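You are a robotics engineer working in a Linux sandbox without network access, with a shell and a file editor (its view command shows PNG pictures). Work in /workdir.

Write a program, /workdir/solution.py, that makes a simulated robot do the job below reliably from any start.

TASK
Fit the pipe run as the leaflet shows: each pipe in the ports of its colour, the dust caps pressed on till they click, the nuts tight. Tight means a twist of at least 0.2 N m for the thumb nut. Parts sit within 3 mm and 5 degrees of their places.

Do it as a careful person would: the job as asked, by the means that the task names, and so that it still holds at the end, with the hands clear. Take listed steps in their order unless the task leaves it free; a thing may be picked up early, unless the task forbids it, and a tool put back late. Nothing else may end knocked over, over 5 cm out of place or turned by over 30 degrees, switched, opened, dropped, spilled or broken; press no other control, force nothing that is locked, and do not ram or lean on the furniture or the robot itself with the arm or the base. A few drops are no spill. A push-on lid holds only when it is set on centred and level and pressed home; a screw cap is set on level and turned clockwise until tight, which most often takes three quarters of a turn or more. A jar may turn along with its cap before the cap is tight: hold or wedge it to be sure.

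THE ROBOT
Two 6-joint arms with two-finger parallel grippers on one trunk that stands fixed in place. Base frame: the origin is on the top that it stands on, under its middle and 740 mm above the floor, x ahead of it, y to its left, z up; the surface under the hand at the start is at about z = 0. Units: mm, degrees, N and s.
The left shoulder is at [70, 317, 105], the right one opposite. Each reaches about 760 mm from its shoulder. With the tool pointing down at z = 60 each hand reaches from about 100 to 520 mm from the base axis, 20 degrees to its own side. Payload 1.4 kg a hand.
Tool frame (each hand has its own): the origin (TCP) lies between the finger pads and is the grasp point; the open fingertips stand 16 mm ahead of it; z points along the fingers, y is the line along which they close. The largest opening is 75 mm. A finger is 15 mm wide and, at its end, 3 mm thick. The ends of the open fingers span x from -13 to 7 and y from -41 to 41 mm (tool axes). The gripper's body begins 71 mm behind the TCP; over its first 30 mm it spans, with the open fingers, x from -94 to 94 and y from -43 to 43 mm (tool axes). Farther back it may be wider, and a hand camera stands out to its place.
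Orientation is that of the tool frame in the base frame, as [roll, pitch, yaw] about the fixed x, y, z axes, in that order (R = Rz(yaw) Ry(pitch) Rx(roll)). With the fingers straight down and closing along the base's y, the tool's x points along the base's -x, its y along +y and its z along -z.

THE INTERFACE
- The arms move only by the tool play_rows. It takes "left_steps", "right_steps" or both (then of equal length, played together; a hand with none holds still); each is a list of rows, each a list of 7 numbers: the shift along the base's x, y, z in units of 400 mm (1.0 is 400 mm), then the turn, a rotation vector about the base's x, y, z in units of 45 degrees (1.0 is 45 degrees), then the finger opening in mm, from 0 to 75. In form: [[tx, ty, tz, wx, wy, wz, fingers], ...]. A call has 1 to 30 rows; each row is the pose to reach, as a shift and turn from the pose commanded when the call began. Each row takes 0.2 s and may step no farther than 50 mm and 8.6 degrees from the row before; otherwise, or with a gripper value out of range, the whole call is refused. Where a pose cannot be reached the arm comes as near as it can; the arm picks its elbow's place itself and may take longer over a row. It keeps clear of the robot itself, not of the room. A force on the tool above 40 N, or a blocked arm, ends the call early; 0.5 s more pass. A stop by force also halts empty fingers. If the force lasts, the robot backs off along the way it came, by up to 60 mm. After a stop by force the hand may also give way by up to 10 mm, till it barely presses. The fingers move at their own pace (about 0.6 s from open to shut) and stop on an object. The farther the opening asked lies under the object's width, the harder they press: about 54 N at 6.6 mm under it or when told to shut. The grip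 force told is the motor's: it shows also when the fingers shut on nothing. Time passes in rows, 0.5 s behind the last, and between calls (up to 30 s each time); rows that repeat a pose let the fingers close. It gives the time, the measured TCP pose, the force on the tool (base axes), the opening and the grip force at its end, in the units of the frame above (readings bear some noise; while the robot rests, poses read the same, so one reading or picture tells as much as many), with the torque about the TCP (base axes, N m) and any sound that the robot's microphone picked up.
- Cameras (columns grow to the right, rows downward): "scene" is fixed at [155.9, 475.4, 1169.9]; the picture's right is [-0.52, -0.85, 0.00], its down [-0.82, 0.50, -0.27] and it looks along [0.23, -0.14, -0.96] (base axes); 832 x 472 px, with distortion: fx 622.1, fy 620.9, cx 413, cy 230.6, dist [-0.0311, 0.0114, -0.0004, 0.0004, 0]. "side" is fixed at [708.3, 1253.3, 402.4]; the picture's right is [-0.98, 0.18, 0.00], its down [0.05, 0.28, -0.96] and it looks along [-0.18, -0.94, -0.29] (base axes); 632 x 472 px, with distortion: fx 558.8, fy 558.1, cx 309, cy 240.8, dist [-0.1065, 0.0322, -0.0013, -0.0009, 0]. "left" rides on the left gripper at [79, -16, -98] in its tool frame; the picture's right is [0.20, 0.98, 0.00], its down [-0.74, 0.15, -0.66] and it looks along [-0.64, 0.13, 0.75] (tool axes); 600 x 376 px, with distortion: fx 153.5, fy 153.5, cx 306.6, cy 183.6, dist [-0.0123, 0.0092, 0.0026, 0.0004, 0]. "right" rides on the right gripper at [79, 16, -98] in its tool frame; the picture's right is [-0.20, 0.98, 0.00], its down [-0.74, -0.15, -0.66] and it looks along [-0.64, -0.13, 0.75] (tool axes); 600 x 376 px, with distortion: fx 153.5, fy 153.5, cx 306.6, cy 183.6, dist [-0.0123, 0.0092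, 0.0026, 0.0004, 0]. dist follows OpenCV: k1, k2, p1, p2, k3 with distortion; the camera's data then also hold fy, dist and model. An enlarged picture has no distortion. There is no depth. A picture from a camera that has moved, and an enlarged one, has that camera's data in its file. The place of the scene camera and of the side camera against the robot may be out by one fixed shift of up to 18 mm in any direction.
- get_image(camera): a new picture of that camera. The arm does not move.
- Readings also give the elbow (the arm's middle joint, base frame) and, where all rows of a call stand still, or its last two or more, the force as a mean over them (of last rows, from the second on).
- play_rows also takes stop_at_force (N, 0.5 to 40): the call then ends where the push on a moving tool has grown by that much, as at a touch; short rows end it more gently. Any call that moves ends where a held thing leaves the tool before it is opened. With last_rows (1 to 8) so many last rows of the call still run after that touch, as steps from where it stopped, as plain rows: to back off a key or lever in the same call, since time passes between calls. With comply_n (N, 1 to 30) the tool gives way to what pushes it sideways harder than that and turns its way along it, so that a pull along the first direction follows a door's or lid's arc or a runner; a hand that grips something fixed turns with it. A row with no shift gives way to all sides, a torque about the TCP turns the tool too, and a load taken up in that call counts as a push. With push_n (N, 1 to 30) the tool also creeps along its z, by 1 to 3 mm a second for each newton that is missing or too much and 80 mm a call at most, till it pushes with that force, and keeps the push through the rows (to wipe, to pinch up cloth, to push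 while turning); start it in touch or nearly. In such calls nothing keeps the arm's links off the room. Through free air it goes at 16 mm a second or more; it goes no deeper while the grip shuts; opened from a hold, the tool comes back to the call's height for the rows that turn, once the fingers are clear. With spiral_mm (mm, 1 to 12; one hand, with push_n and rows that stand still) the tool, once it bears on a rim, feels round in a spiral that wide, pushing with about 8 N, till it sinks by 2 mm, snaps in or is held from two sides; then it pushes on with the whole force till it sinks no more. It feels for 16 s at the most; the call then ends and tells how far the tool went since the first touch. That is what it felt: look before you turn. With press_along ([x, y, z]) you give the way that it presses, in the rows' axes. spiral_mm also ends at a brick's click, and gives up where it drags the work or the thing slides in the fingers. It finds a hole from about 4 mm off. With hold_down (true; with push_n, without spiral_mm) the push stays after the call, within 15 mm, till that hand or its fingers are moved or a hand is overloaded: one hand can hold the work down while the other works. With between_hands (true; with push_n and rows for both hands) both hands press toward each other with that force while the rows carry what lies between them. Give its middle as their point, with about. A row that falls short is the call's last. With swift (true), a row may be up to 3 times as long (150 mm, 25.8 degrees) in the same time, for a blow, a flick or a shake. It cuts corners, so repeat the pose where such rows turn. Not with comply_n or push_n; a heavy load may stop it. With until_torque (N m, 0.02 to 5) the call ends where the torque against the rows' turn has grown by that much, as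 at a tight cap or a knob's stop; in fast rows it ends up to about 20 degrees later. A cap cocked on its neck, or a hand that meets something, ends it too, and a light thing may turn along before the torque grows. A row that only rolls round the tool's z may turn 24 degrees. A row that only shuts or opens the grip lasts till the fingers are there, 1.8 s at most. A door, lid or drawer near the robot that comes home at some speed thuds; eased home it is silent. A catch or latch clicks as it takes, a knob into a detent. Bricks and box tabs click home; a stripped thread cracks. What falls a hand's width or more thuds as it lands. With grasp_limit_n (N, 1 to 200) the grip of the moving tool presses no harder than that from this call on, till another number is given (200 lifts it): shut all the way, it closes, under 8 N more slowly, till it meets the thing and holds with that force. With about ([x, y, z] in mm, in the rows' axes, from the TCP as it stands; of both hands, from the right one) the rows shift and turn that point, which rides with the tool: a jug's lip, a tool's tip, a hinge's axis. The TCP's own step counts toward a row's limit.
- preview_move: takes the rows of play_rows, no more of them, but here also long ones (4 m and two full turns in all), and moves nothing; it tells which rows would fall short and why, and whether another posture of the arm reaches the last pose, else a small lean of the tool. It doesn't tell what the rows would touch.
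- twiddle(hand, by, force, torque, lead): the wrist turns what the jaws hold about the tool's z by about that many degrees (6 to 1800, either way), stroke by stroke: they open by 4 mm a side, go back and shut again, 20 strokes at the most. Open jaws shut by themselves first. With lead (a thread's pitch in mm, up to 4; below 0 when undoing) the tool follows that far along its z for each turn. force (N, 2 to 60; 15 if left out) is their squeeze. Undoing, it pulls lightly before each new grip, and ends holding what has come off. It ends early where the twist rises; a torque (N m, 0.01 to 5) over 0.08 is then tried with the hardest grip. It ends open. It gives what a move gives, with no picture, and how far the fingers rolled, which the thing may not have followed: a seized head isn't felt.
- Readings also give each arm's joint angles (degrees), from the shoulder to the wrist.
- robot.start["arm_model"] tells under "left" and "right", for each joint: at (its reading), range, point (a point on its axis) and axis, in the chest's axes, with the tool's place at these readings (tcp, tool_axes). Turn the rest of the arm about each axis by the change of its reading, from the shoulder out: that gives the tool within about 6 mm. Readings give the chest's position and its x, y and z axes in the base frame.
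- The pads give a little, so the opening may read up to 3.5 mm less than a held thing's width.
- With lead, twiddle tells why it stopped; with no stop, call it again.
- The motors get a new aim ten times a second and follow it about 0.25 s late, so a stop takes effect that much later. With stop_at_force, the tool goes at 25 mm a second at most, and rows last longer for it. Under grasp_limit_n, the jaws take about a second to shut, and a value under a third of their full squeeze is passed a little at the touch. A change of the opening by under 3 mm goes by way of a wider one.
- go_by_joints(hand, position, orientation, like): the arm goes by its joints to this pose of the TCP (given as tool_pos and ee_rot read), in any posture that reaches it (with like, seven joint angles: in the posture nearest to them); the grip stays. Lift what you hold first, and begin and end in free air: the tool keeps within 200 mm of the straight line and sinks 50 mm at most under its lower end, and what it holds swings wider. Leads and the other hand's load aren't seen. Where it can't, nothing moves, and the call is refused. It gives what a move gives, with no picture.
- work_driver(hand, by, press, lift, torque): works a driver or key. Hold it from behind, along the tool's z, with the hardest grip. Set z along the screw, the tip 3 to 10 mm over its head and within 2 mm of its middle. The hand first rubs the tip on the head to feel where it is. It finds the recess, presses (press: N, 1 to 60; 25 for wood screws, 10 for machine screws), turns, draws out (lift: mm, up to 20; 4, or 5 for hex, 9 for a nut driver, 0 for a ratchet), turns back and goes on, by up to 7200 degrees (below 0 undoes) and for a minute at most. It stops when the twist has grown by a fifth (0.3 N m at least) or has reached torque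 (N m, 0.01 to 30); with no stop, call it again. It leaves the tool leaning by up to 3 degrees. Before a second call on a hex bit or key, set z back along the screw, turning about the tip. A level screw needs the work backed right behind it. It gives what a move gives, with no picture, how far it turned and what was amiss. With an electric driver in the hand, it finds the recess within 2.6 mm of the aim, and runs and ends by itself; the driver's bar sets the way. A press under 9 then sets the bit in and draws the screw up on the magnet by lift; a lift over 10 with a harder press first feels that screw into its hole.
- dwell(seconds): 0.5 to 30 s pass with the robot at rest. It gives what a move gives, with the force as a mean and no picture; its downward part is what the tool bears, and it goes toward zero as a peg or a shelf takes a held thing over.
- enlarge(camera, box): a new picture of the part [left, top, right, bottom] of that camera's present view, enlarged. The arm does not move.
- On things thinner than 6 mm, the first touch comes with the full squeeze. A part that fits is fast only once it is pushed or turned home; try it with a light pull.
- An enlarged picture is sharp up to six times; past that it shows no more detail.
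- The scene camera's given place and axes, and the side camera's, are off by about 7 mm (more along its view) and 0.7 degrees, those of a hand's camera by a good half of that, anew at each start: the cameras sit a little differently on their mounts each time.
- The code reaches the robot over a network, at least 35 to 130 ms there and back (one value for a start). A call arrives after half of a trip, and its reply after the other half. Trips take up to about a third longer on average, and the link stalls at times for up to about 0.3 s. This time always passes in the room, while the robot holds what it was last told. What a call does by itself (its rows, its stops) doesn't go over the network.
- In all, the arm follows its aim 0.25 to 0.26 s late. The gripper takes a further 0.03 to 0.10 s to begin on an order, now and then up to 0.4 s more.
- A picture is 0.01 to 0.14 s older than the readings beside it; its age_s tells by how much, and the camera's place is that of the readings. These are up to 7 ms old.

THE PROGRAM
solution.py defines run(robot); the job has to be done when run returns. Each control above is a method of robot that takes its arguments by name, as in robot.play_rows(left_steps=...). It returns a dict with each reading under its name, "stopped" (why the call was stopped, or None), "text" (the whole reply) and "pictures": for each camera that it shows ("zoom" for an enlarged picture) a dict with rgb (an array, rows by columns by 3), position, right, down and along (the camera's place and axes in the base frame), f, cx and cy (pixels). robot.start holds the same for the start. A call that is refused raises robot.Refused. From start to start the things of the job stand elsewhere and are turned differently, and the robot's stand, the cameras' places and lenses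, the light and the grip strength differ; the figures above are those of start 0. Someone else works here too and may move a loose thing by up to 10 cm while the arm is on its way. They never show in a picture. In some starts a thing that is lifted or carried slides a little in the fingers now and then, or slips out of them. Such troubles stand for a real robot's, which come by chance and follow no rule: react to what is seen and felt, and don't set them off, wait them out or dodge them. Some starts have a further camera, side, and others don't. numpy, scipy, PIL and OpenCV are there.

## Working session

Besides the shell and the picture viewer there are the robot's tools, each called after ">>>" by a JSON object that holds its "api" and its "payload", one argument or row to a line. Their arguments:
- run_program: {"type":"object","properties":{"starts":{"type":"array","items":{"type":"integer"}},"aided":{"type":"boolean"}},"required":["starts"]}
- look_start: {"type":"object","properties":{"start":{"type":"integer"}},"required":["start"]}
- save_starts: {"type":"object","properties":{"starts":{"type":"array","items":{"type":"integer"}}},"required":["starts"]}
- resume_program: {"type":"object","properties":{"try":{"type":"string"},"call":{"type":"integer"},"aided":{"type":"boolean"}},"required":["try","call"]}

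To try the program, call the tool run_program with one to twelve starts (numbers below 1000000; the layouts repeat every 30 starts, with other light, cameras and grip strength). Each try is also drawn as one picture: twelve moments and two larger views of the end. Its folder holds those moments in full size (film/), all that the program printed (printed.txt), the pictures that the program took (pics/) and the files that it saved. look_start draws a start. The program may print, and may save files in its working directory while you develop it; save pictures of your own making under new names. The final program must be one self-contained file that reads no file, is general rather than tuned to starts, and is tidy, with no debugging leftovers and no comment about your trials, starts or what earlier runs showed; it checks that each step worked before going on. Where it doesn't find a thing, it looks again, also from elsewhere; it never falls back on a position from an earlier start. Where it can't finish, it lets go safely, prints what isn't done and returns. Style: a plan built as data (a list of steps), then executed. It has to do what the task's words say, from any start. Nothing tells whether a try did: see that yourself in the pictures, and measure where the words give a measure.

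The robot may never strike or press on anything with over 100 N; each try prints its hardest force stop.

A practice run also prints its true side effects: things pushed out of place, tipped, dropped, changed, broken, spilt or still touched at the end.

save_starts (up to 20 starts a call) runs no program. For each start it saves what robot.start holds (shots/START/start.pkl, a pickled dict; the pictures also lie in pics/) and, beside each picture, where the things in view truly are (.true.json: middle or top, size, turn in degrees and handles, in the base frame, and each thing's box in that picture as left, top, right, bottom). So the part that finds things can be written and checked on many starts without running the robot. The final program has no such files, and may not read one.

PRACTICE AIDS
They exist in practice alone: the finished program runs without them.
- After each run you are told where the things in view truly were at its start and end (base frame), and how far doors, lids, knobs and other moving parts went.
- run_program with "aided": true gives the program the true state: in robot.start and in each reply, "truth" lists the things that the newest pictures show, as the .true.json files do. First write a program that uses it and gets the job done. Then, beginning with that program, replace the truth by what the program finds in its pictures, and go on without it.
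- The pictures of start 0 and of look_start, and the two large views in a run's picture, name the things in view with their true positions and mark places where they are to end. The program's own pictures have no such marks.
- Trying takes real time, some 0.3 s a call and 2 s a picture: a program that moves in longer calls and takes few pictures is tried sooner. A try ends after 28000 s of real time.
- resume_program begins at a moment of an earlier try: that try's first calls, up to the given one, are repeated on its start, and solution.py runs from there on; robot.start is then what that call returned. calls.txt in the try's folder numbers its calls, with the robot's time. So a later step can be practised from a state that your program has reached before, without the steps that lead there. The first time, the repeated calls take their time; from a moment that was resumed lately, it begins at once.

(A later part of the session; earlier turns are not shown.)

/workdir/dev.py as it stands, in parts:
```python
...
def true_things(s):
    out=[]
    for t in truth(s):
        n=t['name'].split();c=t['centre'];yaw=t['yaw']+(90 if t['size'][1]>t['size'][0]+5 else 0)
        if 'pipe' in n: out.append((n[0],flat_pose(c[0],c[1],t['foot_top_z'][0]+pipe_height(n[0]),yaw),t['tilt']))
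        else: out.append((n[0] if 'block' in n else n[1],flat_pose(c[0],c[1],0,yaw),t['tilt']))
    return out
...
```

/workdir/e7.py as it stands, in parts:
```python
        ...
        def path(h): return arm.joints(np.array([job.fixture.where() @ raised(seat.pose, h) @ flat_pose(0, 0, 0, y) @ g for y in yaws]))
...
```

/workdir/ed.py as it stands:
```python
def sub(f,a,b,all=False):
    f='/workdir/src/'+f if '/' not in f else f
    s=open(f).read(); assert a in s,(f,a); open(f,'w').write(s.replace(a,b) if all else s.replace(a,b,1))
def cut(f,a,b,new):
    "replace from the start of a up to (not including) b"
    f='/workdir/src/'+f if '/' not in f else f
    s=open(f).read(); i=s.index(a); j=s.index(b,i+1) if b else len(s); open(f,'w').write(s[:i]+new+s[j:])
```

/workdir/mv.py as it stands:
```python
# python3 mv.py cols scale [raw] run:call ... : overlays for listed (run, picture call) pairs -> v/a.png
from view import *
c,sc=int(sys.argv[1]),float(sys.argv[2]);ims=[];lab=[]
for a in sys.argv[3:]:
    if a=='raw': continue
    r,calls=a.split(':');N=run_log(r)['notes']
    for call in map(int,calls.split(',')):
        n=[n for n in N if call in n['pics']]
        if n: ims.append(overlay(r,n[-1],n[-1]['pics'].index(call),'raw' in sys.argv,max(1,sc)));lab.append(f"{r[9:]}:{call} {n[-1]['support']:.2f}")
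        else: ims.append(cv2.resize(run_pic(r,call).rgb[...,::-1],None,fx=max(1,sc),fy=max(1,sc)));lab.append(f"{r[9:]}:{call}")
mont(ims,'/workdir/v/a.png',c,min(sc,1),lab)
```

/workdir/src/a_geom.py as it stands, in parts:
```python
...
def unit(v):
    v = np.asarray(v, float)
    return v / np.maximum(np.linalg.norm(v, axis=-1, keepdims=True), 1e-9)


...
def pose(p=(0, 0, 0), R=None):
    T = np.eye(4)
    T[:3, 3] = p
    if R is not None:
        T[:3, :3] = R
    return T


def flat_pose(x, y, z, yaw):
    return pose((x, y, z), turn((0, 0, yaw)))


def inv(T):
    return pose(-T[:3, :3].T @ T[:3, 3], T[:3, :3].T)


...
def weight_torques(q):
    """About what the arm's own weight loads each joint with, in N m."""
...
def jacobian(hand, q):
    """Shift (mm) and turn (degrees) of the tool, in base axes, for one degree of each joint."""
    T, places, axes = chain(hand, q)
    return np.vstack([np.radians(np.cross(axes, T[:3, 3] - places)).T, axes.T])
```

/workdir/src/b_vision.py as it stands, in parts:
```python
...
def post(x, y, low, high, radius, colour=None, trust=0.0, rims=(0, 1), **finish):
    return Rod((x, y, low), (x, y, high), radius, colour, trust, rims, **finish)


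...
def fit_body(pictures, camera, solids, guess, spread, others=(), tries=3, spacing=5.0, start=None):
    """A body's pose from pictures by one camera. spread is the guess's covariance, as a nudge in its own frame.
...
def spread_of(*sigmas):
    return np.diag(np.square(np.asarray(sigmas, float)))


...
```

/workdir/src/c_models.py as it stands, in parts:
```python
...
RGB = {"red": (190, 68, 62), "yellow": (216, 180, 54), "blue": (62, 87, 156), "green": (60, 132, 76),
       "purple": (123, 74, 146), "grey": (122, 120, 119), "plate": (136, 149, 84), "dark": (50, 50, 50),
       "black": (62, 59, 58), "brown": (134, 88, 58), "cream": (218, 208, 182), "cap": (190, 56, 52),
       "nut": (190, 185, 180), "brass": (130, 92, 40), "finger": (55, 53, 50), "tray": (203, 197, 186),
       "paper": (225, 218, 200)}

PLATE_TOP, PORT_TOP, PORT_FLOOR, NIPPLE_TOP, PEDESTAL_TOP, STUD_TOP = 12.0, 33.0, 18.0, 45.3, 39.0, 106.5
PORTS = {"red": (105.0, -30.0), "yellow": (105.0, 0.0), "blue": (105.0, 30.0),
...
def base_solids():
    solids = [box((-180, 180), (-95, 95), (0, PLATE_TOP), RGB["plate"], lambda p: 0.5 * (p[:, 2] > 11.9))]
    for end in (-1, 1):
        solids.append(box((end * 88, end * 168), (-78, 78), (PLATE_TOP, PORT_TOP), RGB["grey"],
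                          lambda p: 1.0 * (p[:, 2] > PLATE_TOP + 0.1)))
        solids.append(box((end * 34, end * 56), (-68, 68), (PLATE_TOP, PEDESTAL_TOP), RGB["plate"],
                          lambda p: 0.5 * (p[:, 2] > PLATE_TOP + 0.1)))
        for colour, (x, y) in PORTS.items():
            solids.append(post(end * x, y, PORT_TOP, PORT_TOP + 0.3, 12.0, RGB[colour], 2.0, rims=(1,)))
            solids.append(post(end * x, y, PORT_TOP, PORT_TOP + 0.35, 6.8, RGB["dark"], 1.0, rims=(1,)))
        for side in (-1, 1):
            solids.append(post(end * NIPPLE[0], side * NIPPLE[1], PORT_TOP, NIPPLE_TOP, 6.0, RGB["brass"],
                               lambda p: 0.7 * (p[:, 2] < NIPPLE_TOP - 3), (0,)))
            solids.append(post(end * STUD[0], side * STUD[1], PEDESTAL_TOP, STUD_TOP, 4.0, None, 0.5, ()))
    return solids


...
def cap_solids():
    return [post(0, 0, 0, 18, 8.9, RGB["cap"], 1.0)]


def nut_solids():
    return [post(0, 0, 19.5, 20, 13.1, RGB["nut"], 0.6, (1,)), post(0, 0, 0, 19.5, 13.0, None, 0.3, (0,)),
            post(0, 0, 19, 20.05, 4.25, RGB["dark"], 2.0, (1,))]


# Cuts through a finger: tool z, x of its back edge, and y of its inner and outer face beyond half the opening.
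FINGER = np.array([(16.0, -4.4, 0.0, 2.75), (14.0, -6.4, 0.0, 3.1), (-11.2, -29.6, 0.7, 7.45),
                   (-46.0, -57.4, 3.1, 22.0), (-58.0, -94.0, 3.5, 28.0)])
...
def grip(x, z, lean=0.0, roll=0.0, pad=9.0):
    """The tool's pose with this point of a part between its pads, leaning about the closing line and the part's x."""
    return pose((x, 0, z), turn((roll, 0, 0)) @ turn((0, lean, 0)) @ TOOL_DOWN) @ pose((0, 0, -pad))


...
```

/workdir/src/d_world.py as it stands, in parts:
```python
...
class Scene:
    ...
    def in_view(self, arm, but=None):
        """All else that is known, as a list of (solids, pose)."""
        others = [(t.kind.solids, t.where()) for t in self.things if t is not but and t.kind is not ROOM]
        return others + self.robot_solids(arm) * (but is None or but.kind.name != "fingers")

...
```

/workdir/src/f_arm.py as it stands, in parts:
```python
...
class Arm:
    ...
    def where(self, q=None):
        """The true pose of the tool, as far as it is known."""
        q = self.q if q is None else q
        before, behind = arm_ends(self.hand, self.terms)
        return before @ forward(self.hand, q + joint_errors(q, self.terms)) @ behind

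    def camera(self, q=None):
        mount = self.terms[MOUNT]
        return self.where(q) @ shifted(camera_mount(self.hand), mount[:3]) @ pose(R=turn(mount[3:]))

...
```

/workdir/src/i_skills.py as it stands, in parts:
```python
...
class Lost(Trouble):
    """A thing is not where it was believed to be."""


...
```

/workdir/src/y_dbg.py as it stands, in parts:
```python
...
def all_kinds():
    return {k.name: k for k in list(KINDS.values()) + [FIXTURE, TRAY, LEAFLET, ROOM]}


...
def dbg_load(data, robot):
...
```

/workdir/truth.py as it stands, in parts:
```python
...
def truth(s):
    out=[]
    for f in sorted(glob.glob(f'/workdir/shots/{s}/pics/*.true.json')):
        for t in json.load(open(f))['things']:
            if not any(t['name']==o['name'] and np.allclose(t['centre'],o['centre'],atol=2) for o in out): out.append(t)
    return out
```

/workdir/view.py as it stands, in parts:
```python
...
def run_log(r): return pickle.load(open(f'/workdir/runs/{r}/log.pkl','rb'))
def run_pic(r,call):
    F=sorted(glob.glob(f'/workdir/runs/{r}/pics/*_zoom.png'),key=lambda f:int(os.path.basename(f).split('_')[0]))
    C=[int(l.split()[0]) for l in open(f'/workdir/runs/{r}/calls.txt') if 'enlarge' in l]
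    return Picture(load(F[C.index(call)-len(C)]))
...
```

```bash
cd /workdir && sed -e "s/'centre'/c/; s/'foot_top_z'/z/; s/'//g" runs/012_start2/log.txt | grep -v gripped | cut -c1-260
```

```text
[665 0s] truth [{c: [363.0, -175.0, 115.0], yaw: -50.0, tilt: 0, z: [105.0, 125.0]}]
[667 911s] truth [{c: [363.0, -175.0, 115.0], yaw: -51.0, tilt: 0, z: [105.0, 125.0]}]
[667 911s] stroke [0. 0. 0.] 228.00 30.00
[672 922s] correct r base plate pic [672] ok sup 0.68 n 219 moved [ 0.3  0.9  0.2  0.4  0.  -0. ] at [ 306. -217.    0.]
[676 930s] turned 0 lag [-0.61  0.16 -0.75  0.16 -0.59 -1.28] F [-7.7 -3.1 -0.7] M [0.13, 0.06, 0.04] [] [{c: [363.0, -175.0, 115.0], yaw: -139.0, tilt: 0, z: [105.0, 125.0]}]
[678 934s] turned 0 lag [-0.38 -1.62  1.22 -1.06  0.05 -1.6 ] F [2.7 1.1 0.4] M [0.2, -0.17, 0.1] [] [{c: [363.0, -175.0, 115.0], yaw: 132.0, tilt: 0, z: [105.0, 125.0]}]
[685 949s] turned 1 lag [-0.52  0.09 -0.53  0.49 -0.81 -1.16] F [-7.4 -2.9 -1.5] M [0.19, 0.06, 0.08] [] [{c: [363.0, -175.0, 114.0], yaw: 42.0, tilt: 0, z: [104.0, 124.0]}]
[687 953s] turned 1 lag [-0.37 -1.55  1.27 -0.9   0.54 -1.65] F [6.8 1.4 1.3] M [0.17, -0.04, 0.08] [] [{c: [363.0, -175.0, 114.0], yaw: -46.0, tilt: 0, z: [104.0, 124.0]}]
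[694 968s] turned 2 lag [-0.61  0.53 -1.11  1.13 -0.85 -1.38] F [-6.1 -2.3 -0.5] M [0.15, 0.19, 0.03] [] [{c: [363.0, -175.0, 114.0], yaw: -135.0, tilt: 0, z: [104.0, 124.0]}]
[696 973s] turned 2 lag [-0.28 -1.87  1.56 -1.1   0.54 -1.7 ] F [5.8 0.  2.5] M [0.13, -0.15, 0.08] [] [{c: [363.0, -175.0, 113.0], yaw: 136.0, tilt: 0, z: [103.0, 123.0]}]
[703 989s] turned 3 lag [-0.51  0.07 -0.56  0.59 -0.84 -0.82] F [-7.4 -2.  -0.7] M [0.16, 0.02, 0.08] [] [{c: [363.0, -175.0, 113.0], yaw: 48.0, tilt: 0, z: [103.0, 123.0]}]
[705 993s] turned 3 lag [-0.3  -2.05  1.7  -1.22  0.47 -1.83] F [ 4.1 -0.2  0.7] M [0.25, -0.29, 0.07] [] [{c: [363.0, -175.0, 113.0], yaw: -40.0, tilt: 0, z: [103.0, 123.0]}]
[712 1008s] turned 4 lag [-0.62  0.   -0.48  0.35 -0.71 -1.16] F [-7.6 -3.6 -1.1] M [0.19, 0.09, 0.07] [] [{c: [363.0, -175.0, 112.0], yaw: -131.0, tilt: 0, z: [102.0, 122.0]}]
[714 1012s] turned 4 lag [-0.35 -1.87  1.48 -1.11  0.35 -1.73] F [ 4.3 -0.5  0.7] M [0.26, -0.29, 0.07] [] [{c: [363.0, -175.0, 112.0], yaw: 141.0, tilt: 0, z: [102.0, 122.0]}]
[721 1028s] turned 5 lag [-0.53  0.21 -0.72  0.72 -0.89 -1.2 ] F [-7.9 -3.9 -4.6] M [0.23, 0.06, 0.08] [] [{c: [363.0, -175.0, 112.0], yaw: 51.0, tilt: 0, z: [102.0, 122.0]}]
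[723 1032s] turned 5 lag [-0.36 -1.45  1.05 -0.67  0.57 -1.61] F [5.8 0.3 1.4] M [0.2, -0.16, 0.11] [] [{c: [363.0, -175.0, 111.0], yaw: -39.0, tilt: 0, z: [101.0, 122.0]}]
[730 1048s] turned 6 lag [-0.51  0.06 -0.54  0.43 -0.79 -1.17] F [-8.9 -3.  -0.3] M [0.11, -0.07, 0.06] [] [{c: [363.0, -175.0, 111.0], yaw: -129.0, tilt: 0, z: [101.0, 121.0]}]
[732 1052s] turned 6 lag [-0.36 -1.59  1.24 -0.86  0.55 -1.61] F [ 5.7 -0.5  2.8] M [0.24, -0.25, 0.07] [] [{c: [363.0, -175.0, 111.0], yaw: 141.0, tilt: 0, z: [101.0, 121.0]}]
[739 1068s] turned 7 lag [-0.52  0.17 -0.5   0.48 -0.89 -1.26] F [-6.7 -3.1  0.1] M [0.24, 0.16, 0.03] [] [{c: [363.0, -175.0, 111.0], yaw: 51.0, tilt: 0, z: [101.0, 121.0]}]
[741 1072s] turned 7 lag [-0.25 -1.67  1.44 -1.05  0.36 -1.78] F [4.5 1.  1.5] M [0.26, -0.31, 0.12] [] [{c: [363.0, -175.0, 110.0], yaw: -38.0, tilt: 0, z: [100.0, 120.0]}]
[748 1088s] turned 8 lag [-0.43  0.25 -0.85  0.87 -1.09 -1.5 ] F [-7.6 -2.5 -4.9] M [0.07, 0.21, 0.08] [] [{c: [363.0, -175.0, 110.0], yaw: -129.0, tilt: 0, z: [100.0, 120.0]}]
[750 1092s] turned 8 lag [-0.29 -1.97  1.56 -1.16  0.54 -1.7 ] F [3.7 0.7 1.3] M [0.26, -0.32, 0.08] [] [{c: [363.0, -175.0, 110.0], yaw: 142.0, tilt: 0, z: [100.0, 120.0]}]
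[757 1107s] turned 9 lag [-0.52  0.07 -0.45  0.41 -0.98 -1.46] F [-6.9 -3.3  0. ] M [0.21, 0.1, 0.07] [] [{c: [363.0, -175.0, 109.0], yaw: 51.0, tilt: 0, z: [99.0, 119.0]}]
[759 1112s] turned 9 lag [-0.24 -1.66  1.38 -0.9   0.42 -1.94] F [5.2 0.5 2. ] M [0.24, -0.28, 0.1] [] [{c: [363.0, -175.0, 109.0], yaw: -38.0, tilt: 0, z: [99.0, 119.0]}]
[766 1127s] turned 10 lag [-0.61  0.24 -0.73  0.6  -0.78 -1.28] F [-7.2 -2.8 -0.4] M [0.04, 0.16, 0.11] [] [{c: [363.0, -175.0, 109.0], yaw: -128.0, tilt: 0, z: [99.0, 119.0]}]
[768 1132s] turned 10 lag [-0.35 -1.96  1.78 -1.5   0.45 -1.43] F [6.1 1.1 2. ] M [0.23, -0.13, 0.12] [] [{c: [363.0, -175.0, 108.0], yaw: 141.0, tilt: 0, z: [98.0, 118.0]}]
[775 1148s] turned 11 lag [-0.49  0.34 -0.84  0.94 -0.99 -1.39] F [-6.3 -3.3 -0.7] M [0.17, 0.23, 0.06] [] [{c: [363.0, -175.0, 108.0], yaw: 51.0, tilt: 0, z: [98.0, 118.0]}]
[777 1152s] turned 11 lag [-0.27 -1.64  1.32 -0.63  0.64 -3.04] F [6.2 0.4 1.4] M [0.17, -0.1, 0.37] [] [{c: [363.0, -175.0, 108.0], yaw: -5.0, tilt: 0, z: [98.0, 118.0]}]
[784 1169s] turned 12 lag [-1.43  0.95 -1.23  1.22  0.04 -4.21] F [-5.7 -2.7  0.1] M [0.07, 0.22, 0.26] [] [{c: [363.0, -175.0, 108.0], yaw: -6.0, tilt: 0, z: [98.0, 118.0]}]
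[786 1174s] turned 12 lag [-0.77 -2.75  3.3  -2.34  1.13 -4.8 ] F [6.  0.1 3. ] M [0.21, -0.12, 0.22] [] [{c: [363.0, -175.0, 108.0], yaw: -7.0, tilt: 0, z: [98.0, 118.0]}]
[793 1192s] turned 13 lag [-1.32  0.77 -1.01  0.96 -0.04 -3.67] F [-7.1 -2.6 -4.7] M [0.11, 0.17, 0.18] [] [{c: [363.0, -175.0, 108.0], yaw: -8.0, tilt: 0, z: [98.0, 118.0]}]
[795 1197s] turned 13 lag [-0.69 -2.86  3.37 -2.49  0.96 -4.53] F [4.9 0.1 3. ] M [0.28, -0.11, 0.2] [] [{c: [363.0, -175.0, 108.0], yaw: -9.0, tilt: 0, z: [98.0, 118.0]}]
[802 1215s] turned 14 lag [-1.42  0.85 -1.32  1.08  0.23 -3.46] F [-5.5 -2.7  0.4] M [0.12, 0.17, 0.16] [] [{c: [363.0, -175.0, 108.0], yaw: -9.0, tilt: 0, z: [98.0, 118.0]}]
[804 1220s] turned 14 lag [-0.78 -2.54  3.01 -2.19  0.95 -4.29] F [4.8 0.7 2.7] M [0.19, -0.09, 0.15] [] [{c: [363.0, -175.0, 108.0], yaw: -10.0, tilt: 0, z: [98.0, 118.0]}]
[811 1238s] turned 15 lag [-1.32  1.01 -1.55  1.32  0.05 -3.47] F [-4.1 -0.9 -3. ] M [0.12, 0.19, 0.12] [] [{c: [363.0, -175.0, 108.0], yaw: -10.0, tilt: 0, z: [98.0, 118.0]}]
[813 1243s] turned 15 lag [-0.74 -2.61  2.93 -2.18  1.02 -4.08] F [6.8 1.1 2.9] M [0.13, -0.01, 0.19] [] [{c: [363.0, -175.0, 108.0], yaw: -11.0, tilt: 0, z: [98.0, 118.0]}]
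[817 1253s] SNAP tight
[820 1256s] twist 0.10 moved [ 0.   -0.01  0.07  0.01  0.    0.17] lag [-0.15  0.01 -0.07 -0.01  0.04 -1.42] M [-0.03, -0.02, -0.2] 25.80 55.20 [] [{c: [363.0, -175.0, 108.0], yaw: -10.0, tilt: 0, z: [98.0, 118.0]}]
[822 1258s] twist 0.20 moved [ 0.   -0.05  0.    0.02  0.    0.18] lag [-0.3   0.05  0.   -0.02  0.08 -2.  ] M [0.02, 0.08, -0.15] 25.80 55.00 [] [{c: [363.0, -175.0, 108.0], yaw: -10.0, tilt: 0, z: [98.0, 118.0]}]
[824 1259s] twist 0.30 moved [-0.04 -0.02  0.06  0.    0.    0.12] lag [-0.4   0.02 -0.06  0.    0.12 -2.51] M [-0.43, 0.36, -0.13] 25.80 54.90 [] [{c: [363.0, -175.0, 108.0], yaw: -10.0, tilt: 0, z: [98.0, 118.0]}]
[826 1261s] twist 0.45 moved [-0.01  0.    0.    0.    0.    0.  ] lag [-0.66  0.    0.    0.    0.19 -3.26] M [-0.48, 0.33, -0.03] 25.80 55.20 [] [{c: [363.0, -175.0, 108.0], yaw: -10.0, tilt: 0, z: [98.0, 118.0]}]
[828 1262s] twist 0.60 moved [-0.08 -0.09  0.09 -0.04  0.11 -0.01] lag [-0.78  0.09 -0.09  0.04  0.15 -4.11] M [-0.4, 0.08, 0.11] 25.80 55.20 [] [{c: [363.0, -175.0, 108.0], yaw: -10.0, tilt: 0, z: [98.0, 118.0]}]
[830 1264s] twist 0.80 moved [-0.03 -0.07  0.07 -0.09  0.17 -0.12] lag [-0.97  0.07 -0.07  0.09  0.16 -5.15] M [-0.45, 0.16, 0.22] 25.80 55.20 [] [{c: [363.0, -175.0, 108.0], yaw: -10.0, tilt: 0, z: [98.0, 118.0]}]
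[832 1266s] twist 1.00 moved [-0.2  -0.36  0.33 -0.62  0.32 -1.1 ] lag [-0.95  0.36 -0.33  0.62  0.07 -5.3 ] M [-0.25, -0.08, 0.3] 25.80 55.20 [] [{c: [363.0, -175.0, 108.0], yaw: -10.0, tilt: 0, z: [98.0, 118.0]}]
[834 1267s] twist 1.30 moved [-0.08 -0.06  0.   -0.19  0.12 -1.18] lag [-1.29  0.06  0.    0.19  0.15 -6.95] M [-0.51, 0.15, 0.54] 25.80 55.30 [] [{c: [363.0, -175.0, 108.0], yaw: -11.0, tilt: 0, z: [98.0, 118.0]}]
[836 1268s] twist 1.60 moved [-0.1  -0.07  0.15 -0.68  0.1  -3.01] lag [-1.48  0.07 -0.15  0.68  0.13 -6.83] M [-0.52, 0.41, 0.55] 25.60 54.80 [] [{c: [363.0, -175.0, 108.0], yaw: -12.0, tilt: 0, z: [98.0, 118.0]}]
[838 1270s] twist 2.00 moved [-0.08 -0.16  0.12 -0.98  0.06 -4.49] lag [-1.79  0.16 -0.12  0.98 -0.09 -7.65] M [-0.75, 0.85, 0.53] 25.60 54.80 [] [{c: [363.0, -175.0, 108.0], yaw: -15.0, tilt: 0, z: [98.0, 118.0]}]
[840 1272s] twist 2.50 moved [-0.3  -0.17  0.14 -1.39  0.38 -6.83] lag [-1.92  0.17 -0.14  1.39 -1.11 -8.16] M [-0.72, 0.98, 0.65] 26.00 55.10 [] [{c: [363.0, -175.0, 108.0], yaw: -22.0, tilt: 0, z: [98.0, 118.0]}]
[844 1276s] end [{c: [363.0, -175.0, 108.0], yaw: -22.0, tilt: 0, z: [98.0, 118.0]}]
```

```bash
cd /workdir
python3 - <<'E'
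from view import *
import re
seen=set()
for t in truth(2):
    if t['name'] not in seen: seen.add(t['name']);print(t['name'],t['size'],t['foot_top_z'])
R=[f'011_start{s}' for s in (1,2,4,5,6,7,8,9)]
D={}
for r in R:
    for l in open(f'runs/{r}/log.txt'):
        if 'SEATED' in l:
            k=l.split('SEATED ')[1].split('[')[0];D.setdefault(k,[]).extend(map(float,l.split('[')[2].strip(']\n').split()))
for k,v in D.items(): print(k,len(v),np.median(v).round(2),np.percentile(v,[10,90]))
# springs
P=[p for p in run_log('012_start2')['plays']]
tau=np.array([(jacobian(p['h'],p['q'])*np.array([np.degrees(1)/1000]*3+[1]*3)[:,None]).T@np.r_[p['force'],p['moment']] for p in P]);lag=np.array([p['aim']-p['q'] for p in P])
for j in range(6):
    a=np.polyfit(lag[:,j],-tau[:,j],1);print(j+1,'Nm/rad',np.degrees(a[0]).round(1),'off',a[1].round(2),'res',np.std(-tau[:,j]-np.polyval(a,lag[:,j])).round(2))
print(P[-8]['text'])
E
```

```text
red banded pipe [226.0, 12.0, 45.0] [4.0, 49.0]
yellow banded pipe [226.0, 12.0, 45.0] [0.0, 45.0]
blue banded pipe [226.0, 12.0, 45.0] [4.0, 49.0]
green banded pipe [312.0, 12.0, 69.0] [4.0, 73.0]
purple banded pipe [312.0, 12.0, 69.0] [4.0, 73.0]
black clamp block [22.0, 136.0, 18.0] [0.0, 18.0]
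brown clamp block [22.0, 136.0, 24.0] [0.0, 24.0]
cream clamp block [22.0, 136.0, 16.0] [0.0, 16.0]
thumb nut [27.0, 27.0, 20.0] [0.0, 20.0]
dust cap [18.0, 18.0, 18.0] [0.0, 18.0]
dust cap  23 -0.81 [-1.32 -0.13]
black block  20 -0.62 [-1.35 -0.2 ]
yellow pipe  10 -0.18 [-0.7  0.7]
blue pipe  10 -0.21 [-1.09  0.93]
red pipe  10 -0.6 [-1.64 -0.09]
brown block  20 -0.3 [-1.75  0.07]
purple pipe  10 0.08 [-0.43  0.91]
green pipe  14 -0.06 [-1.23  3.82]
cream block  16 -0.04 [-0.8   0.43]
1 Nm/rad 22.1 off -0.04 res 0.43
2 Nm/rad -10.4 off 0.14 res 0.47
3 Nm/rad 29.5 off 0.61 res 1.39
4 Nm/rad -27.0 off 0.42 res 1.03
5 Nm/rad 7.5 off 0.01 res 0.17
6 Nm/rad 1.3 off -0.1 res 0.19
t: 1265.5
left_tool_pos: [56.4, 444.6, 201.7]
left_ee_rot: [179.4, 24.0, -88.7]
left_force: [0.6, -0.4, -0.7]
left_moment: [0.03, 0.0, -0.02]
left_grip_width: 21.3
left_grasp_force: 0.0
left_joint angles: [-90.7, -35.8, 0.0, 111.2, 80.7, 90.8, 0.6]
left_elbow: [61.5, 163.4, 318.4]
right_tool_pos: [364.6, -176.6, 116.4]
right_ee_rot: [179.6, 1.7, -50.3]
right_force: [3.9, 5.5, 3.8]
right_moment: [-0.25, -0.08, 0.3]
right_grip_width: 25.8
right_grasp_force: 55.2
right_joint angles: [28.8, 10.7, 0.0, 94.6, 75.4, 88.4, -101.0]
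right_elbow: [124.7, -266.0, 361.7]
right joints allow a turn about the tool's z of: [230.0, -10.0]
chest position: [0.2, 0.1, 105.1]
chest axes: [[1.0, 0.0, 0.0], [0.0, 1.0, 0.0], [0.0, 0.0, 1.0]]
```

```bash
cd /workdir && python3 mv.py 3 0.7 raw 011_start2:606,631,640,644,647 012_start2:687 && python3 - <<'E'
import cv2;print(cv2.imread('/workdir/v/a.png').shape)
E
```

```text
(528, 1260, 3)
```

View /workdir/v/a.png

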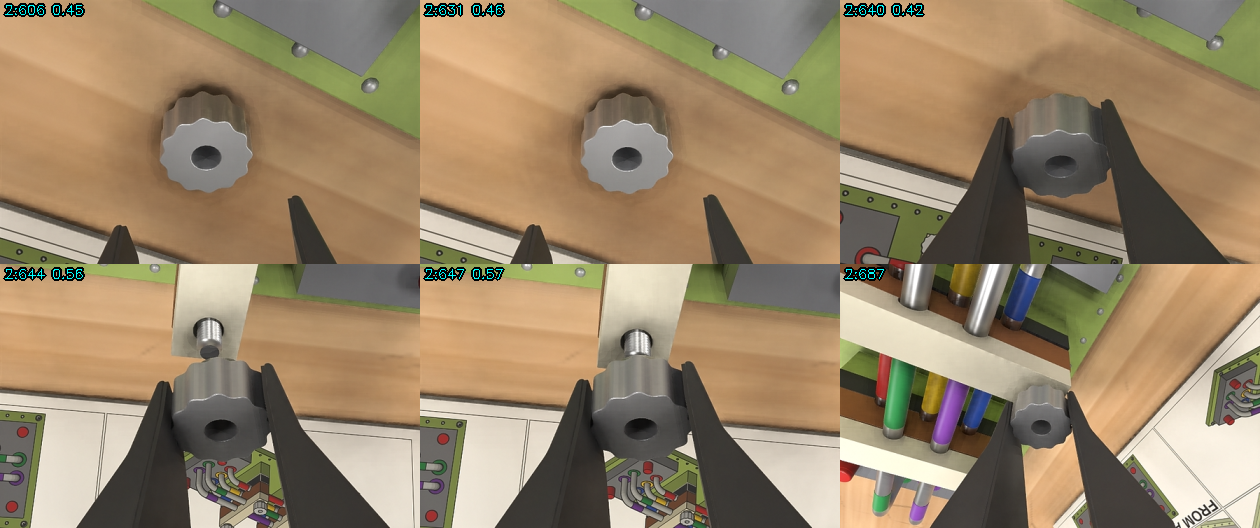

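```bash
cd /workdir && python3 - <<'E'
from ed import *
sub('c_models.py',"= 12.0, 33.0, 18.0, 45.3, 39.0, 106.5","= 13.0, 34.0, 19.0, 46.3, 40.0, 107.5")
sub('c_models.py',"lambda p: 0.5 * (p[:, 2] > 11.9)","lambda p: 0.5 * (p[:, 2] > PLATE_TOP - 0.1)")
sub('c_models.py','post(0, 0, 0, 18, 8.9, RGB["cap"], 1.0)','post(0, 0, 0, 17.5, 8.82, RGB["cap"], 1.0, rough=0.3, shade=0.0)')
E
cat > t26.py <<'E'
# nut model against the fixture, from run 012
from view import *
r='012_start2';L=run_log(r);K=all_kinds()
job=dbg_load(L['snaps'][817][1],None);arm=job.arms[1];sc=job.scene;nut=[t for t in sc.things if t.kind is K['thumb nut'] and t.parent is job.fixture][0]
D=[]
for l in open(f'runs/{r}/log.txt'):
    if 'turned' in l:
        call=int(l[1:].split()[0]);k=int(l.split('turned')[1].split()[0]);half=len(D)%2
        if k>11: break
        P=[p for p in L['plays'] if p['call']<call][-1];arm.q,arm.width=P['q'],P['width'];p=run_pic(r,call)
        z=105.4-1.25*(k*178+89*(half+1))/360
        job.fixture.pose=L['notes'][0]['pose']@pose((0,0,-1));o=sc.in_view(arm,nut);F=job.fixture.where()
        cream=min([t for t in sc.things if t.kind is K['cream block']],key=lambda t:np.linalg.norm(t.where()[:3,3]-nut.where()[:3,3]))
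        C=F@flat_pose(-45,0,82,90)
        f=fit_body([p],arm.camera(),cream.kind.solids,C,spread_of(2,2,2,.5,.5,.5),[(s,T) for s,T in sc.in_view(arm,cream)])
        F2=f.pose@inv(flat_pose(-45,0,82,90))
        D.append(dict(p=p,camera=arm.camera(),o=o,true=F2@pose((-45,56,z)),tool=arm.where(),sup=f.support))
print(len(D),np.round([d['sup'] for d in D],2))
def model(r,zb,rh,rough,col,tb,ts=.5): 
    return [post(0,0,zb,20,r,col,lambda p:np.where(p[:,2]>19.9,1,np.where(p[:,2]<zb+.1,tb,ts)),rough=rough,shade=.1),post(0,0,19,20.05,rh,RGB['dark'],2.,(1,),rough=.3)]
if __name__=='__main__':
  for a in [(12.85,5,4.25,.9,(130,130,130),.6),(12.85,4,4.25,.9,(130,130,130),.6),(12.85,6,4.25,.9,(130,130,130),.6),(12.85,5,4.25,.9,(130,130,130),0),(12.85,5,4.5,.9,(130,130,130),.6),(12.6,5,4.25,.9,(130,130,130),.6),(12.85,5,4.25,.9,(105,105,105),.6)]:
    A=[]
    for d in D:
        f=fit_body([d['p']],d['camera'],model(*a),d['true'],spread_of(4,4,4,.3,.3,.01),d['o']);ray=unit(d['true'][:3,3]-d['camera'][:3,3]);e=f.pose[:3,3]-d['true'][:3,3]
        A.append((e@ray,f.support,*(d['tool'][:3,:3].T@(e-ray*(e@ray)))))
    A=np.array(A);print(a,'med',np.median(A,0),'sd',A.std(0))
E
python3 t26.py
```

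```text
24 [0.86 0.81 0.85 0.82 0.85 0.8  0.83 0.8  0.85 0.81 0.85 0.81 0.83 0.81 0.85 0.81 0.83 0.81 0.83 0.81 0.86 0.81 0.84 0.81]
(12.85, 5, 4.25, 0.9, (130, 130, 130), 0.6) med [-2.2   0.67  0.04  0.45  0.1 ] sd [0.26 0.03 0.13 0.41 0.16]
(12.85, 4, 4.25, 0.9, (130, 130, 130), 0.6) med [-2.33  0.68  0.03  0.46  0.1 ] sd [0.25 0.03 0.13 0.4  0.16]
(12.85, 6, 4.25, 0.9, (130, 130, 130), 0.6) med [-2.1   0.65  0.02  0.46  0.09] sd [0.28 0.03 0.13 0.41 0.16]
(12.85, 5, 4.25, 0.9, (130, 130, 130), 0) med [-1.97  0.74 -0.    0.45  0.07] sd [0.23 0.03 0.13 0.41 0.16]
(12.85, 5, 4.5, 0.9, (130, 130, 130), 0.6) med [ 1.97  0.6  -0.32  0.41 -0.16] sd [0.32 0.02 0.13 0.41 0.16]
(12.6, 5, 4.25, 0.9, (130, 130, 130), 0.6) med [-2.73  0.64  0.05  0.46  0.12] sd [0.27 0.03 0.13 0.4  0.16]
(12.85, 5, 4.25, 0.9, (105, 105, 105), 0.6) med [-2.64  0.68  0.06  0.47  0.12] sd [0.27 0.03 0.13 0.41 0.16]
```

```bash
cd /workdir && cat > t27.py <<'E'
from t26 import *
def test(name,solids):
    A=[]
    for d in D:
        f=fit_body([d['p']],d['camera'],solids,d['true'],spread_of(4,4,4,.3,.3,.01),d['o']);ray=unit(d['true'][:3,3]-d['camera'][:3,3]);e=f.pose[:3,3]-d['true'][:3,3]
        A.append((e@ray,f.support,*(d['tool'][:3,:3].T@(e-ray*(e@ray)))))
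    A=np.array(A);print(name,'med',np.median(A,0),'sd',A.std(0))
for r,zb,ts in ((12.85,5,.5),(13,5,.5),(13,4,.5),(13,5,0),(13.1,4.5,.5)):
    test((r,zb,ts,'rim only'),model(r,zb,4.4,.9,(130,130,130),.6,ts)[:1])
for rh in (4.35,4.4): test(rh,model(13,5,rh,.9,(130,130,130),.4,.5))
E
python3 t27.py
```

```text
24 [0.86 0.81 0.85 0.82 0.85 0.8  0.83 0.8  0.85 0.81 0.85 0.81 0.83 0.81 0.85 0.81 0.83 0.81 0.83 0.81 0.86 0.81 0.84 0.81]
(12.85, 5, 0.5, 'rim only') med [-2.67  0.48  0.26  0.21  0.22] sd [0.57 0.05 0.15 0.41 0.17]
(13, 5, 0.5, 'rim only') med [-1.93  0.5   0.31  0.26  0.27] sd [0.52 0.05 0.14 0.39 0.16]
(13, 4, 0.5, 'rim only') med [-1.57  0.5   0.28  0.24  0.21] sd [0.59 0.06 0.14 0.37 0.15]
(13, 5, 0, 'rim only') med [-1.99  0.5   0.29  0.28  0.27] sd [0.59 0.06 0.15 0.38 0.16]
(13.1, 4.5, 0.5, 'rim only') med [-1.46  0.51  0.31  0.29  0.25] sd [0.58 0.06 0.13 0.38 0.15]
4.35 med [-0.01  0.67 -0.12  0.42 -0.01] sd [0.24 0.03 0.14 0.41 0.16]
4.4 med [ 0.84  0.67 -0.2   0.4  -0.08] sd [0.19 0.03 0.14 0.41 0.16]
```

```bash
cd /workdir && python3 - <<'E'
from ed import *
cut('c_models.py','def nut_solids','# Cuts through','''def nut_solids():
    """The lobed wheel counts as a rough cylinder. The collar under it never shows from above."""
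    return [post(0, 0, 5, 20, 13.0, RGB["steel"], lambda p: np.where(p[:, 2] > 19.9, 1.0, 0.45), rough=0.9, shade=0.1),
            post(0, 0, 19, 20.05, 4.35, RGB["dark"], 2.0, (1,), rough=0.4), post(0, 0, 0, 5, 9.0)]


''')
sub('c_models.py','"paper": (225, 218, 200)}','"paper": (225, 218, 200), "steel": (130, 130, 130)}')
E
for s in 1 2 4 5 6 7 8 9; do echo "== $s"; grep -E "ON RIM|TROUBLE|SNAP" runs/011_start$s/log.txt | sed -e 's/^\[\([0-9]*\) [0-9]*s\]/\1/' -e 's/SNAP \([0-9]*\).*/#\1/' -e 's/TROUBLE//' -e 's/is not where it was/moved/' | cut -c1-60 | sed -e 's/^[0-9]* #/#/' | tr '\n' ';' | tr -s ' '; echo; awk '/hold across/ && $5>2.5 {printf "%s %s; ", $1,$5}' runs/011_start$s/log.txt; echo; done; grep -h "press.*snap" runs/011_start*/log.txt | awk '{print $4}' | sort | uniq -c; grep -h -B3 "press.*snap" runs/011_start4/log.txt | cut -c1-130 | head -8
python3 - <<'E'
import sys;sys.argv=['x'];import os;os.chdir('/workdir');sys.path.insert(0,'.')
from view import *
P=[]
for s in (1,2,4,5,6,7,8,9):
    prev={}
    for p in run_log(f'011_start{s}')['plays']:
        if p['h'] in prev and (p['T'][2,3]>135 or (p['squeeze']<5 and p['T'][2,3]>50)):
            P.append((s*2+(p['h']=='left'),*p['q'],*(p['q']-prev[p['h']]['q']),*(p['aim']-p['q'])))
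        prev[p['h']]=p
P=np.array(P);W=weight_torques(P[:,1:7])
for j in range(6):
    k=np.abs(P[:,7+j])>0.6;sg=np.sign(P[k,7+j]);y=P[k,13+j];k2=y*sg>0;w=W[k,j] if j in(1,2,3,4) else W[k,1]
    X=np.c_[sg,sg*np.abs(w),np.ones(len(sg)),w][k2];c=np.linalg.lstsq(X,y[k2],rcond=None)[0];res=y[k2]-X@c
    per=[np.median((res*sg[k2])[P[k,0][k2]==a]) for a in np.unique(P[:,0]) if (P[k,0][k2]==a).sum()>15]
    print(j+1,k2.sum(),k.sum(),c.round(3),'res',res.std().round(2),'per arm',np.round(per,2))
E
```

```text
== 1
#0;#1;152 Lost the dust cap is not on its seat;

== 2
#0;#1;#2;149 ON RIM [0. 0.] [0. 0.05 9.12];161 ON RIM [0. 0.] [ 0.25 -0.12 9.51];#3;#4;#5;#6;#7;#8;#9;#10;#11;#12;#13;#14;#15;606 Lost the thumb nut moved;620 Lost the thumb nut moved;#;
[421 3.34; [486 7.04; [517 5.09; 
== 4
#0;#1;#2;134 Lost the dust cap moved;#3;#4;#5;#6;#7;#8;#9;#10;#11;#12;#13;#14;#15;592 Lost the thumb nut moved;#;
[292 3.64; 
== 5
#0;#1;#2;#3;#4;#5;#6;#7;#8;#9;#10;#11;#12;509 ON RIM [0. 0.] [ 1.1 0.16 12.17 1.07 0.21 8.12];530 ON RIM [0. 0.] [ 0.9 0.29 13.14 0.87 0.38 8.98];549 ON RIM [1.5 0. ] [ 1.92 -0.49 11.67 1.92 -0.29 10.23];571 ON RIM [0. 1.5] [ 0.81 1.51 12.35 0.77 1.44 7.69];#13;651 Trouble the cream block jams;
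[510 5.68; [531 5.50; [550 4.79; [572 5.60; [575 3.71; 
== 6
#0;#1;#2;#3;181 Lost the dust cap moved;194 Lost the dust cap moved;#4;#5;#6;#7;357 Lost something is in the way of the fingers at the blue;#8;#9;#10;#11;#12;#13;#14;#15;#;

== 7
#0;84 ON RIM [0. 0.] [ 0.74 -0.01 8.44];100 ON RIM [0. 0.] [0.6 0.37 8.53];#1;159 Lost the dust cap is not on its seat;

== 8
#0;#1;#2;#3;#4;#5;#6;#7;#8;#9;379 Lost the brown block moved;#10;#11;#12;#13;#14;#15;#;
[429 6.81; [494 3.90; 
== 9
#0;134 Lost the dust cap is not on its seat;

     16 12
      6 8
[88 127s] step 7.54 miss [-0.54  0.06  9.05] lag [-0.31  1.6  -0.05 -0.67  0.41 -0.69] F [-3.2 -3.6  0.1] push 2.23
[89 129s] step 7.05 miss [-0.04  0.14  5.29] lag [-0.3   1.38 -0.03 -0.65 -0.64 -0.34] F [-5.1 -6.8 -1.8] push 1.63
[90 130s] press 4 [-1.05 -0.15 -0.05] F [-1.9 -2.5  2.9] push 3.56 []
[91 132s] press 8 [-1.12  0.21 -2.11] F [ 0.3  0.6 11.4] push 7.52 ['heard: snap']
--
[122 175s] step 6.54 miss [-0.31  0.25  5.56] lag [-0.32  1.06  0.26 -0.68  0.42 -0.53] F [-1.4 -1.5  1.1] push 1.15
[123 176s] press 4 [-0.08  0.2   1.83] F [0.  0.5 2.6] push 2.12 []
[124 178s] press 8 [ 0.01  0.18 -0.24] F [0.8 0.4 7.8] push 6.81 []
1 323 339 [ 0.62 -0.03 -0.    0.  ] res 0.25 per arm [ 0.01 -0.1   0.05 -0.08 -0.11 -0.14  0.01  0.18 -0.01]
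2 362 378 [ 0.3   0.11 -0.02 -0.02] res 0.23 per arm [-0.05  0.06 -0.05 -0.07  0.06 -0.04  0.02  0.07 -0.03]
3 546 562 [ 0.01  0.18  0.39 -0.11] res 0.38 per arm [-0.05 -0.    0.02  0.06  0.13 -0.03  0.   -0.09  0.04  0.12  0.08 -0.21]
4 506 528 [ 0.73  0.19  0.02 -0.1 ] res 0.31 per arm [ 0.   -0.08  0.09 -0.07  0.15 -0.14 -0.11  0.06  0.06  0.01  0.01]
5 315 327 [ 0.63  1.31 -0.   -0.26] res 0.24 per arm [-0.04  0.08 -0.   -0.01  0.03 -0.07 -0.13  0.1  -0.12]
6 379 393 [ 0.86 -0.02  0.06 -0.  ] res 0.41 per arm [ 0.07 -0.02 -0.17 -0.01 -0.1  -0.17 -0.07  0.02  0.02  0.03  0.04]
```

```bash
cd /workdir && cat > t28.py <<'E'
# friction lag by size of move
from view import *
P=[]
for r in sys.argv[1:]:
    prev={};L=run_log(r)
    for p in L['plays']:
        if p['h'] in prev:
            d=p['q']-prev[p['h']]['q'];dz=p['T'][2,3]-prev[p['h']]['T'][2,3]
            if p['T'][2,3]>135 or p['squeeze']<5 or abs(dz)>1: P.append((p['t']-prev[p['h']]['t'],*p['q'],*d,*(p['aim']-p['q'])))
        prev[p['h']]=p
P=np.array(P);W=weight_torques(P[:,1:7])
for j in range(6):
    s=f'J{j+1}'
    for lo,hi in ((.15,.7),(.7,3),(3,12),(12,400)):
        a=np.abs(P[:,7+j]);k=(a>lo)&(a<hi)&(P[:,13+j]*P[:,7+j]>0);sg=np.sign(P[k,7+j]);y=np.abs(P[k,13+j]);w=np.abs(W[k,j]);ok=y<np.percentile(y,93)
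        X=np.c_[np.ones(k.sum()),w,sg][ok];c=np.linalg.lstsq(X,y[ok],rcond=None)[0];s+=f" | n{k.sum()} med {np.median(y):.2f} {c.round(2)} sd {np.std(y[ok]-X@c):.2f}"
    print(s)
E
python3 t28.py 011_start{1,2,4,5,6,7,8,9}
```

```text
J1 | n230 med 0.50 [ 0.47  0.   -0.  ] sd 0.14 | n75 med 0.53 [0.47 0.   0.01] sd 0.16 | n37 med 0.46 [ 0.47  0.   -0.03] sd 0.21 | n288 med 0.42 [0.42 0.   0.02] sd 0.22
J2 | n594 med 0.98 [ 0.43  0.08 -0.13] sd 0.25 | n306 med 1.09 [ 0.46  0.08 -0.14] sd 0.25 | n174 med 0.61 [ 0.37  0.08 -0.07] sd 0.22 | n186 med 0.84 [ 0.22  0.1  -0.13] sd 0.24
J3 | n189 med 0.82 [ 1.11 -0.06 -0.07] sd 0.52 | n281 med 0.95 [ 0.72  0.04 -0.12] sd 0.34 | n521 med 1.06 [ 0.71  0.05 -0.16] sd 0.30 | n246 med 0.91 [ 0.24  0.13 -0.1 ] sd 0.30
J4 | n327 med 0.58 [ 0.47  0.27 -0.05] sd 0.24 | n300 med 0.81 [0.77 0.08 0.05] sd 0.28 | n630 med 0.80 [ 0.71  0.13 -0.03] sd 0.26 | n113 med 0.83 [ 0.65  0.29 -0.06] sd 0.31
J5 | n419 med 0.69 [ 0.63  0.27 -0.01] sd 0.18 | n153 med 0.59 [0.52 0.57 0.03] sd 0.17 | n76 med 0.69 [ 0.59  1.33 -0.  ] sd 0.17 | n169 med 0.94 [ 0.75  0.98 -0.01] sd 0.23
J6 | n463 med 0.60 [0.56 0.   0.  ] sd 0.16 | n169 med 0.55 [ 0.53  0.   -0.02] sd 0.17 | n46 med 0.60 [0.58 0.   0.03] sd 0.16 | n286 med 0.77 [0.77 0.   0.01] sd 0.31
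```

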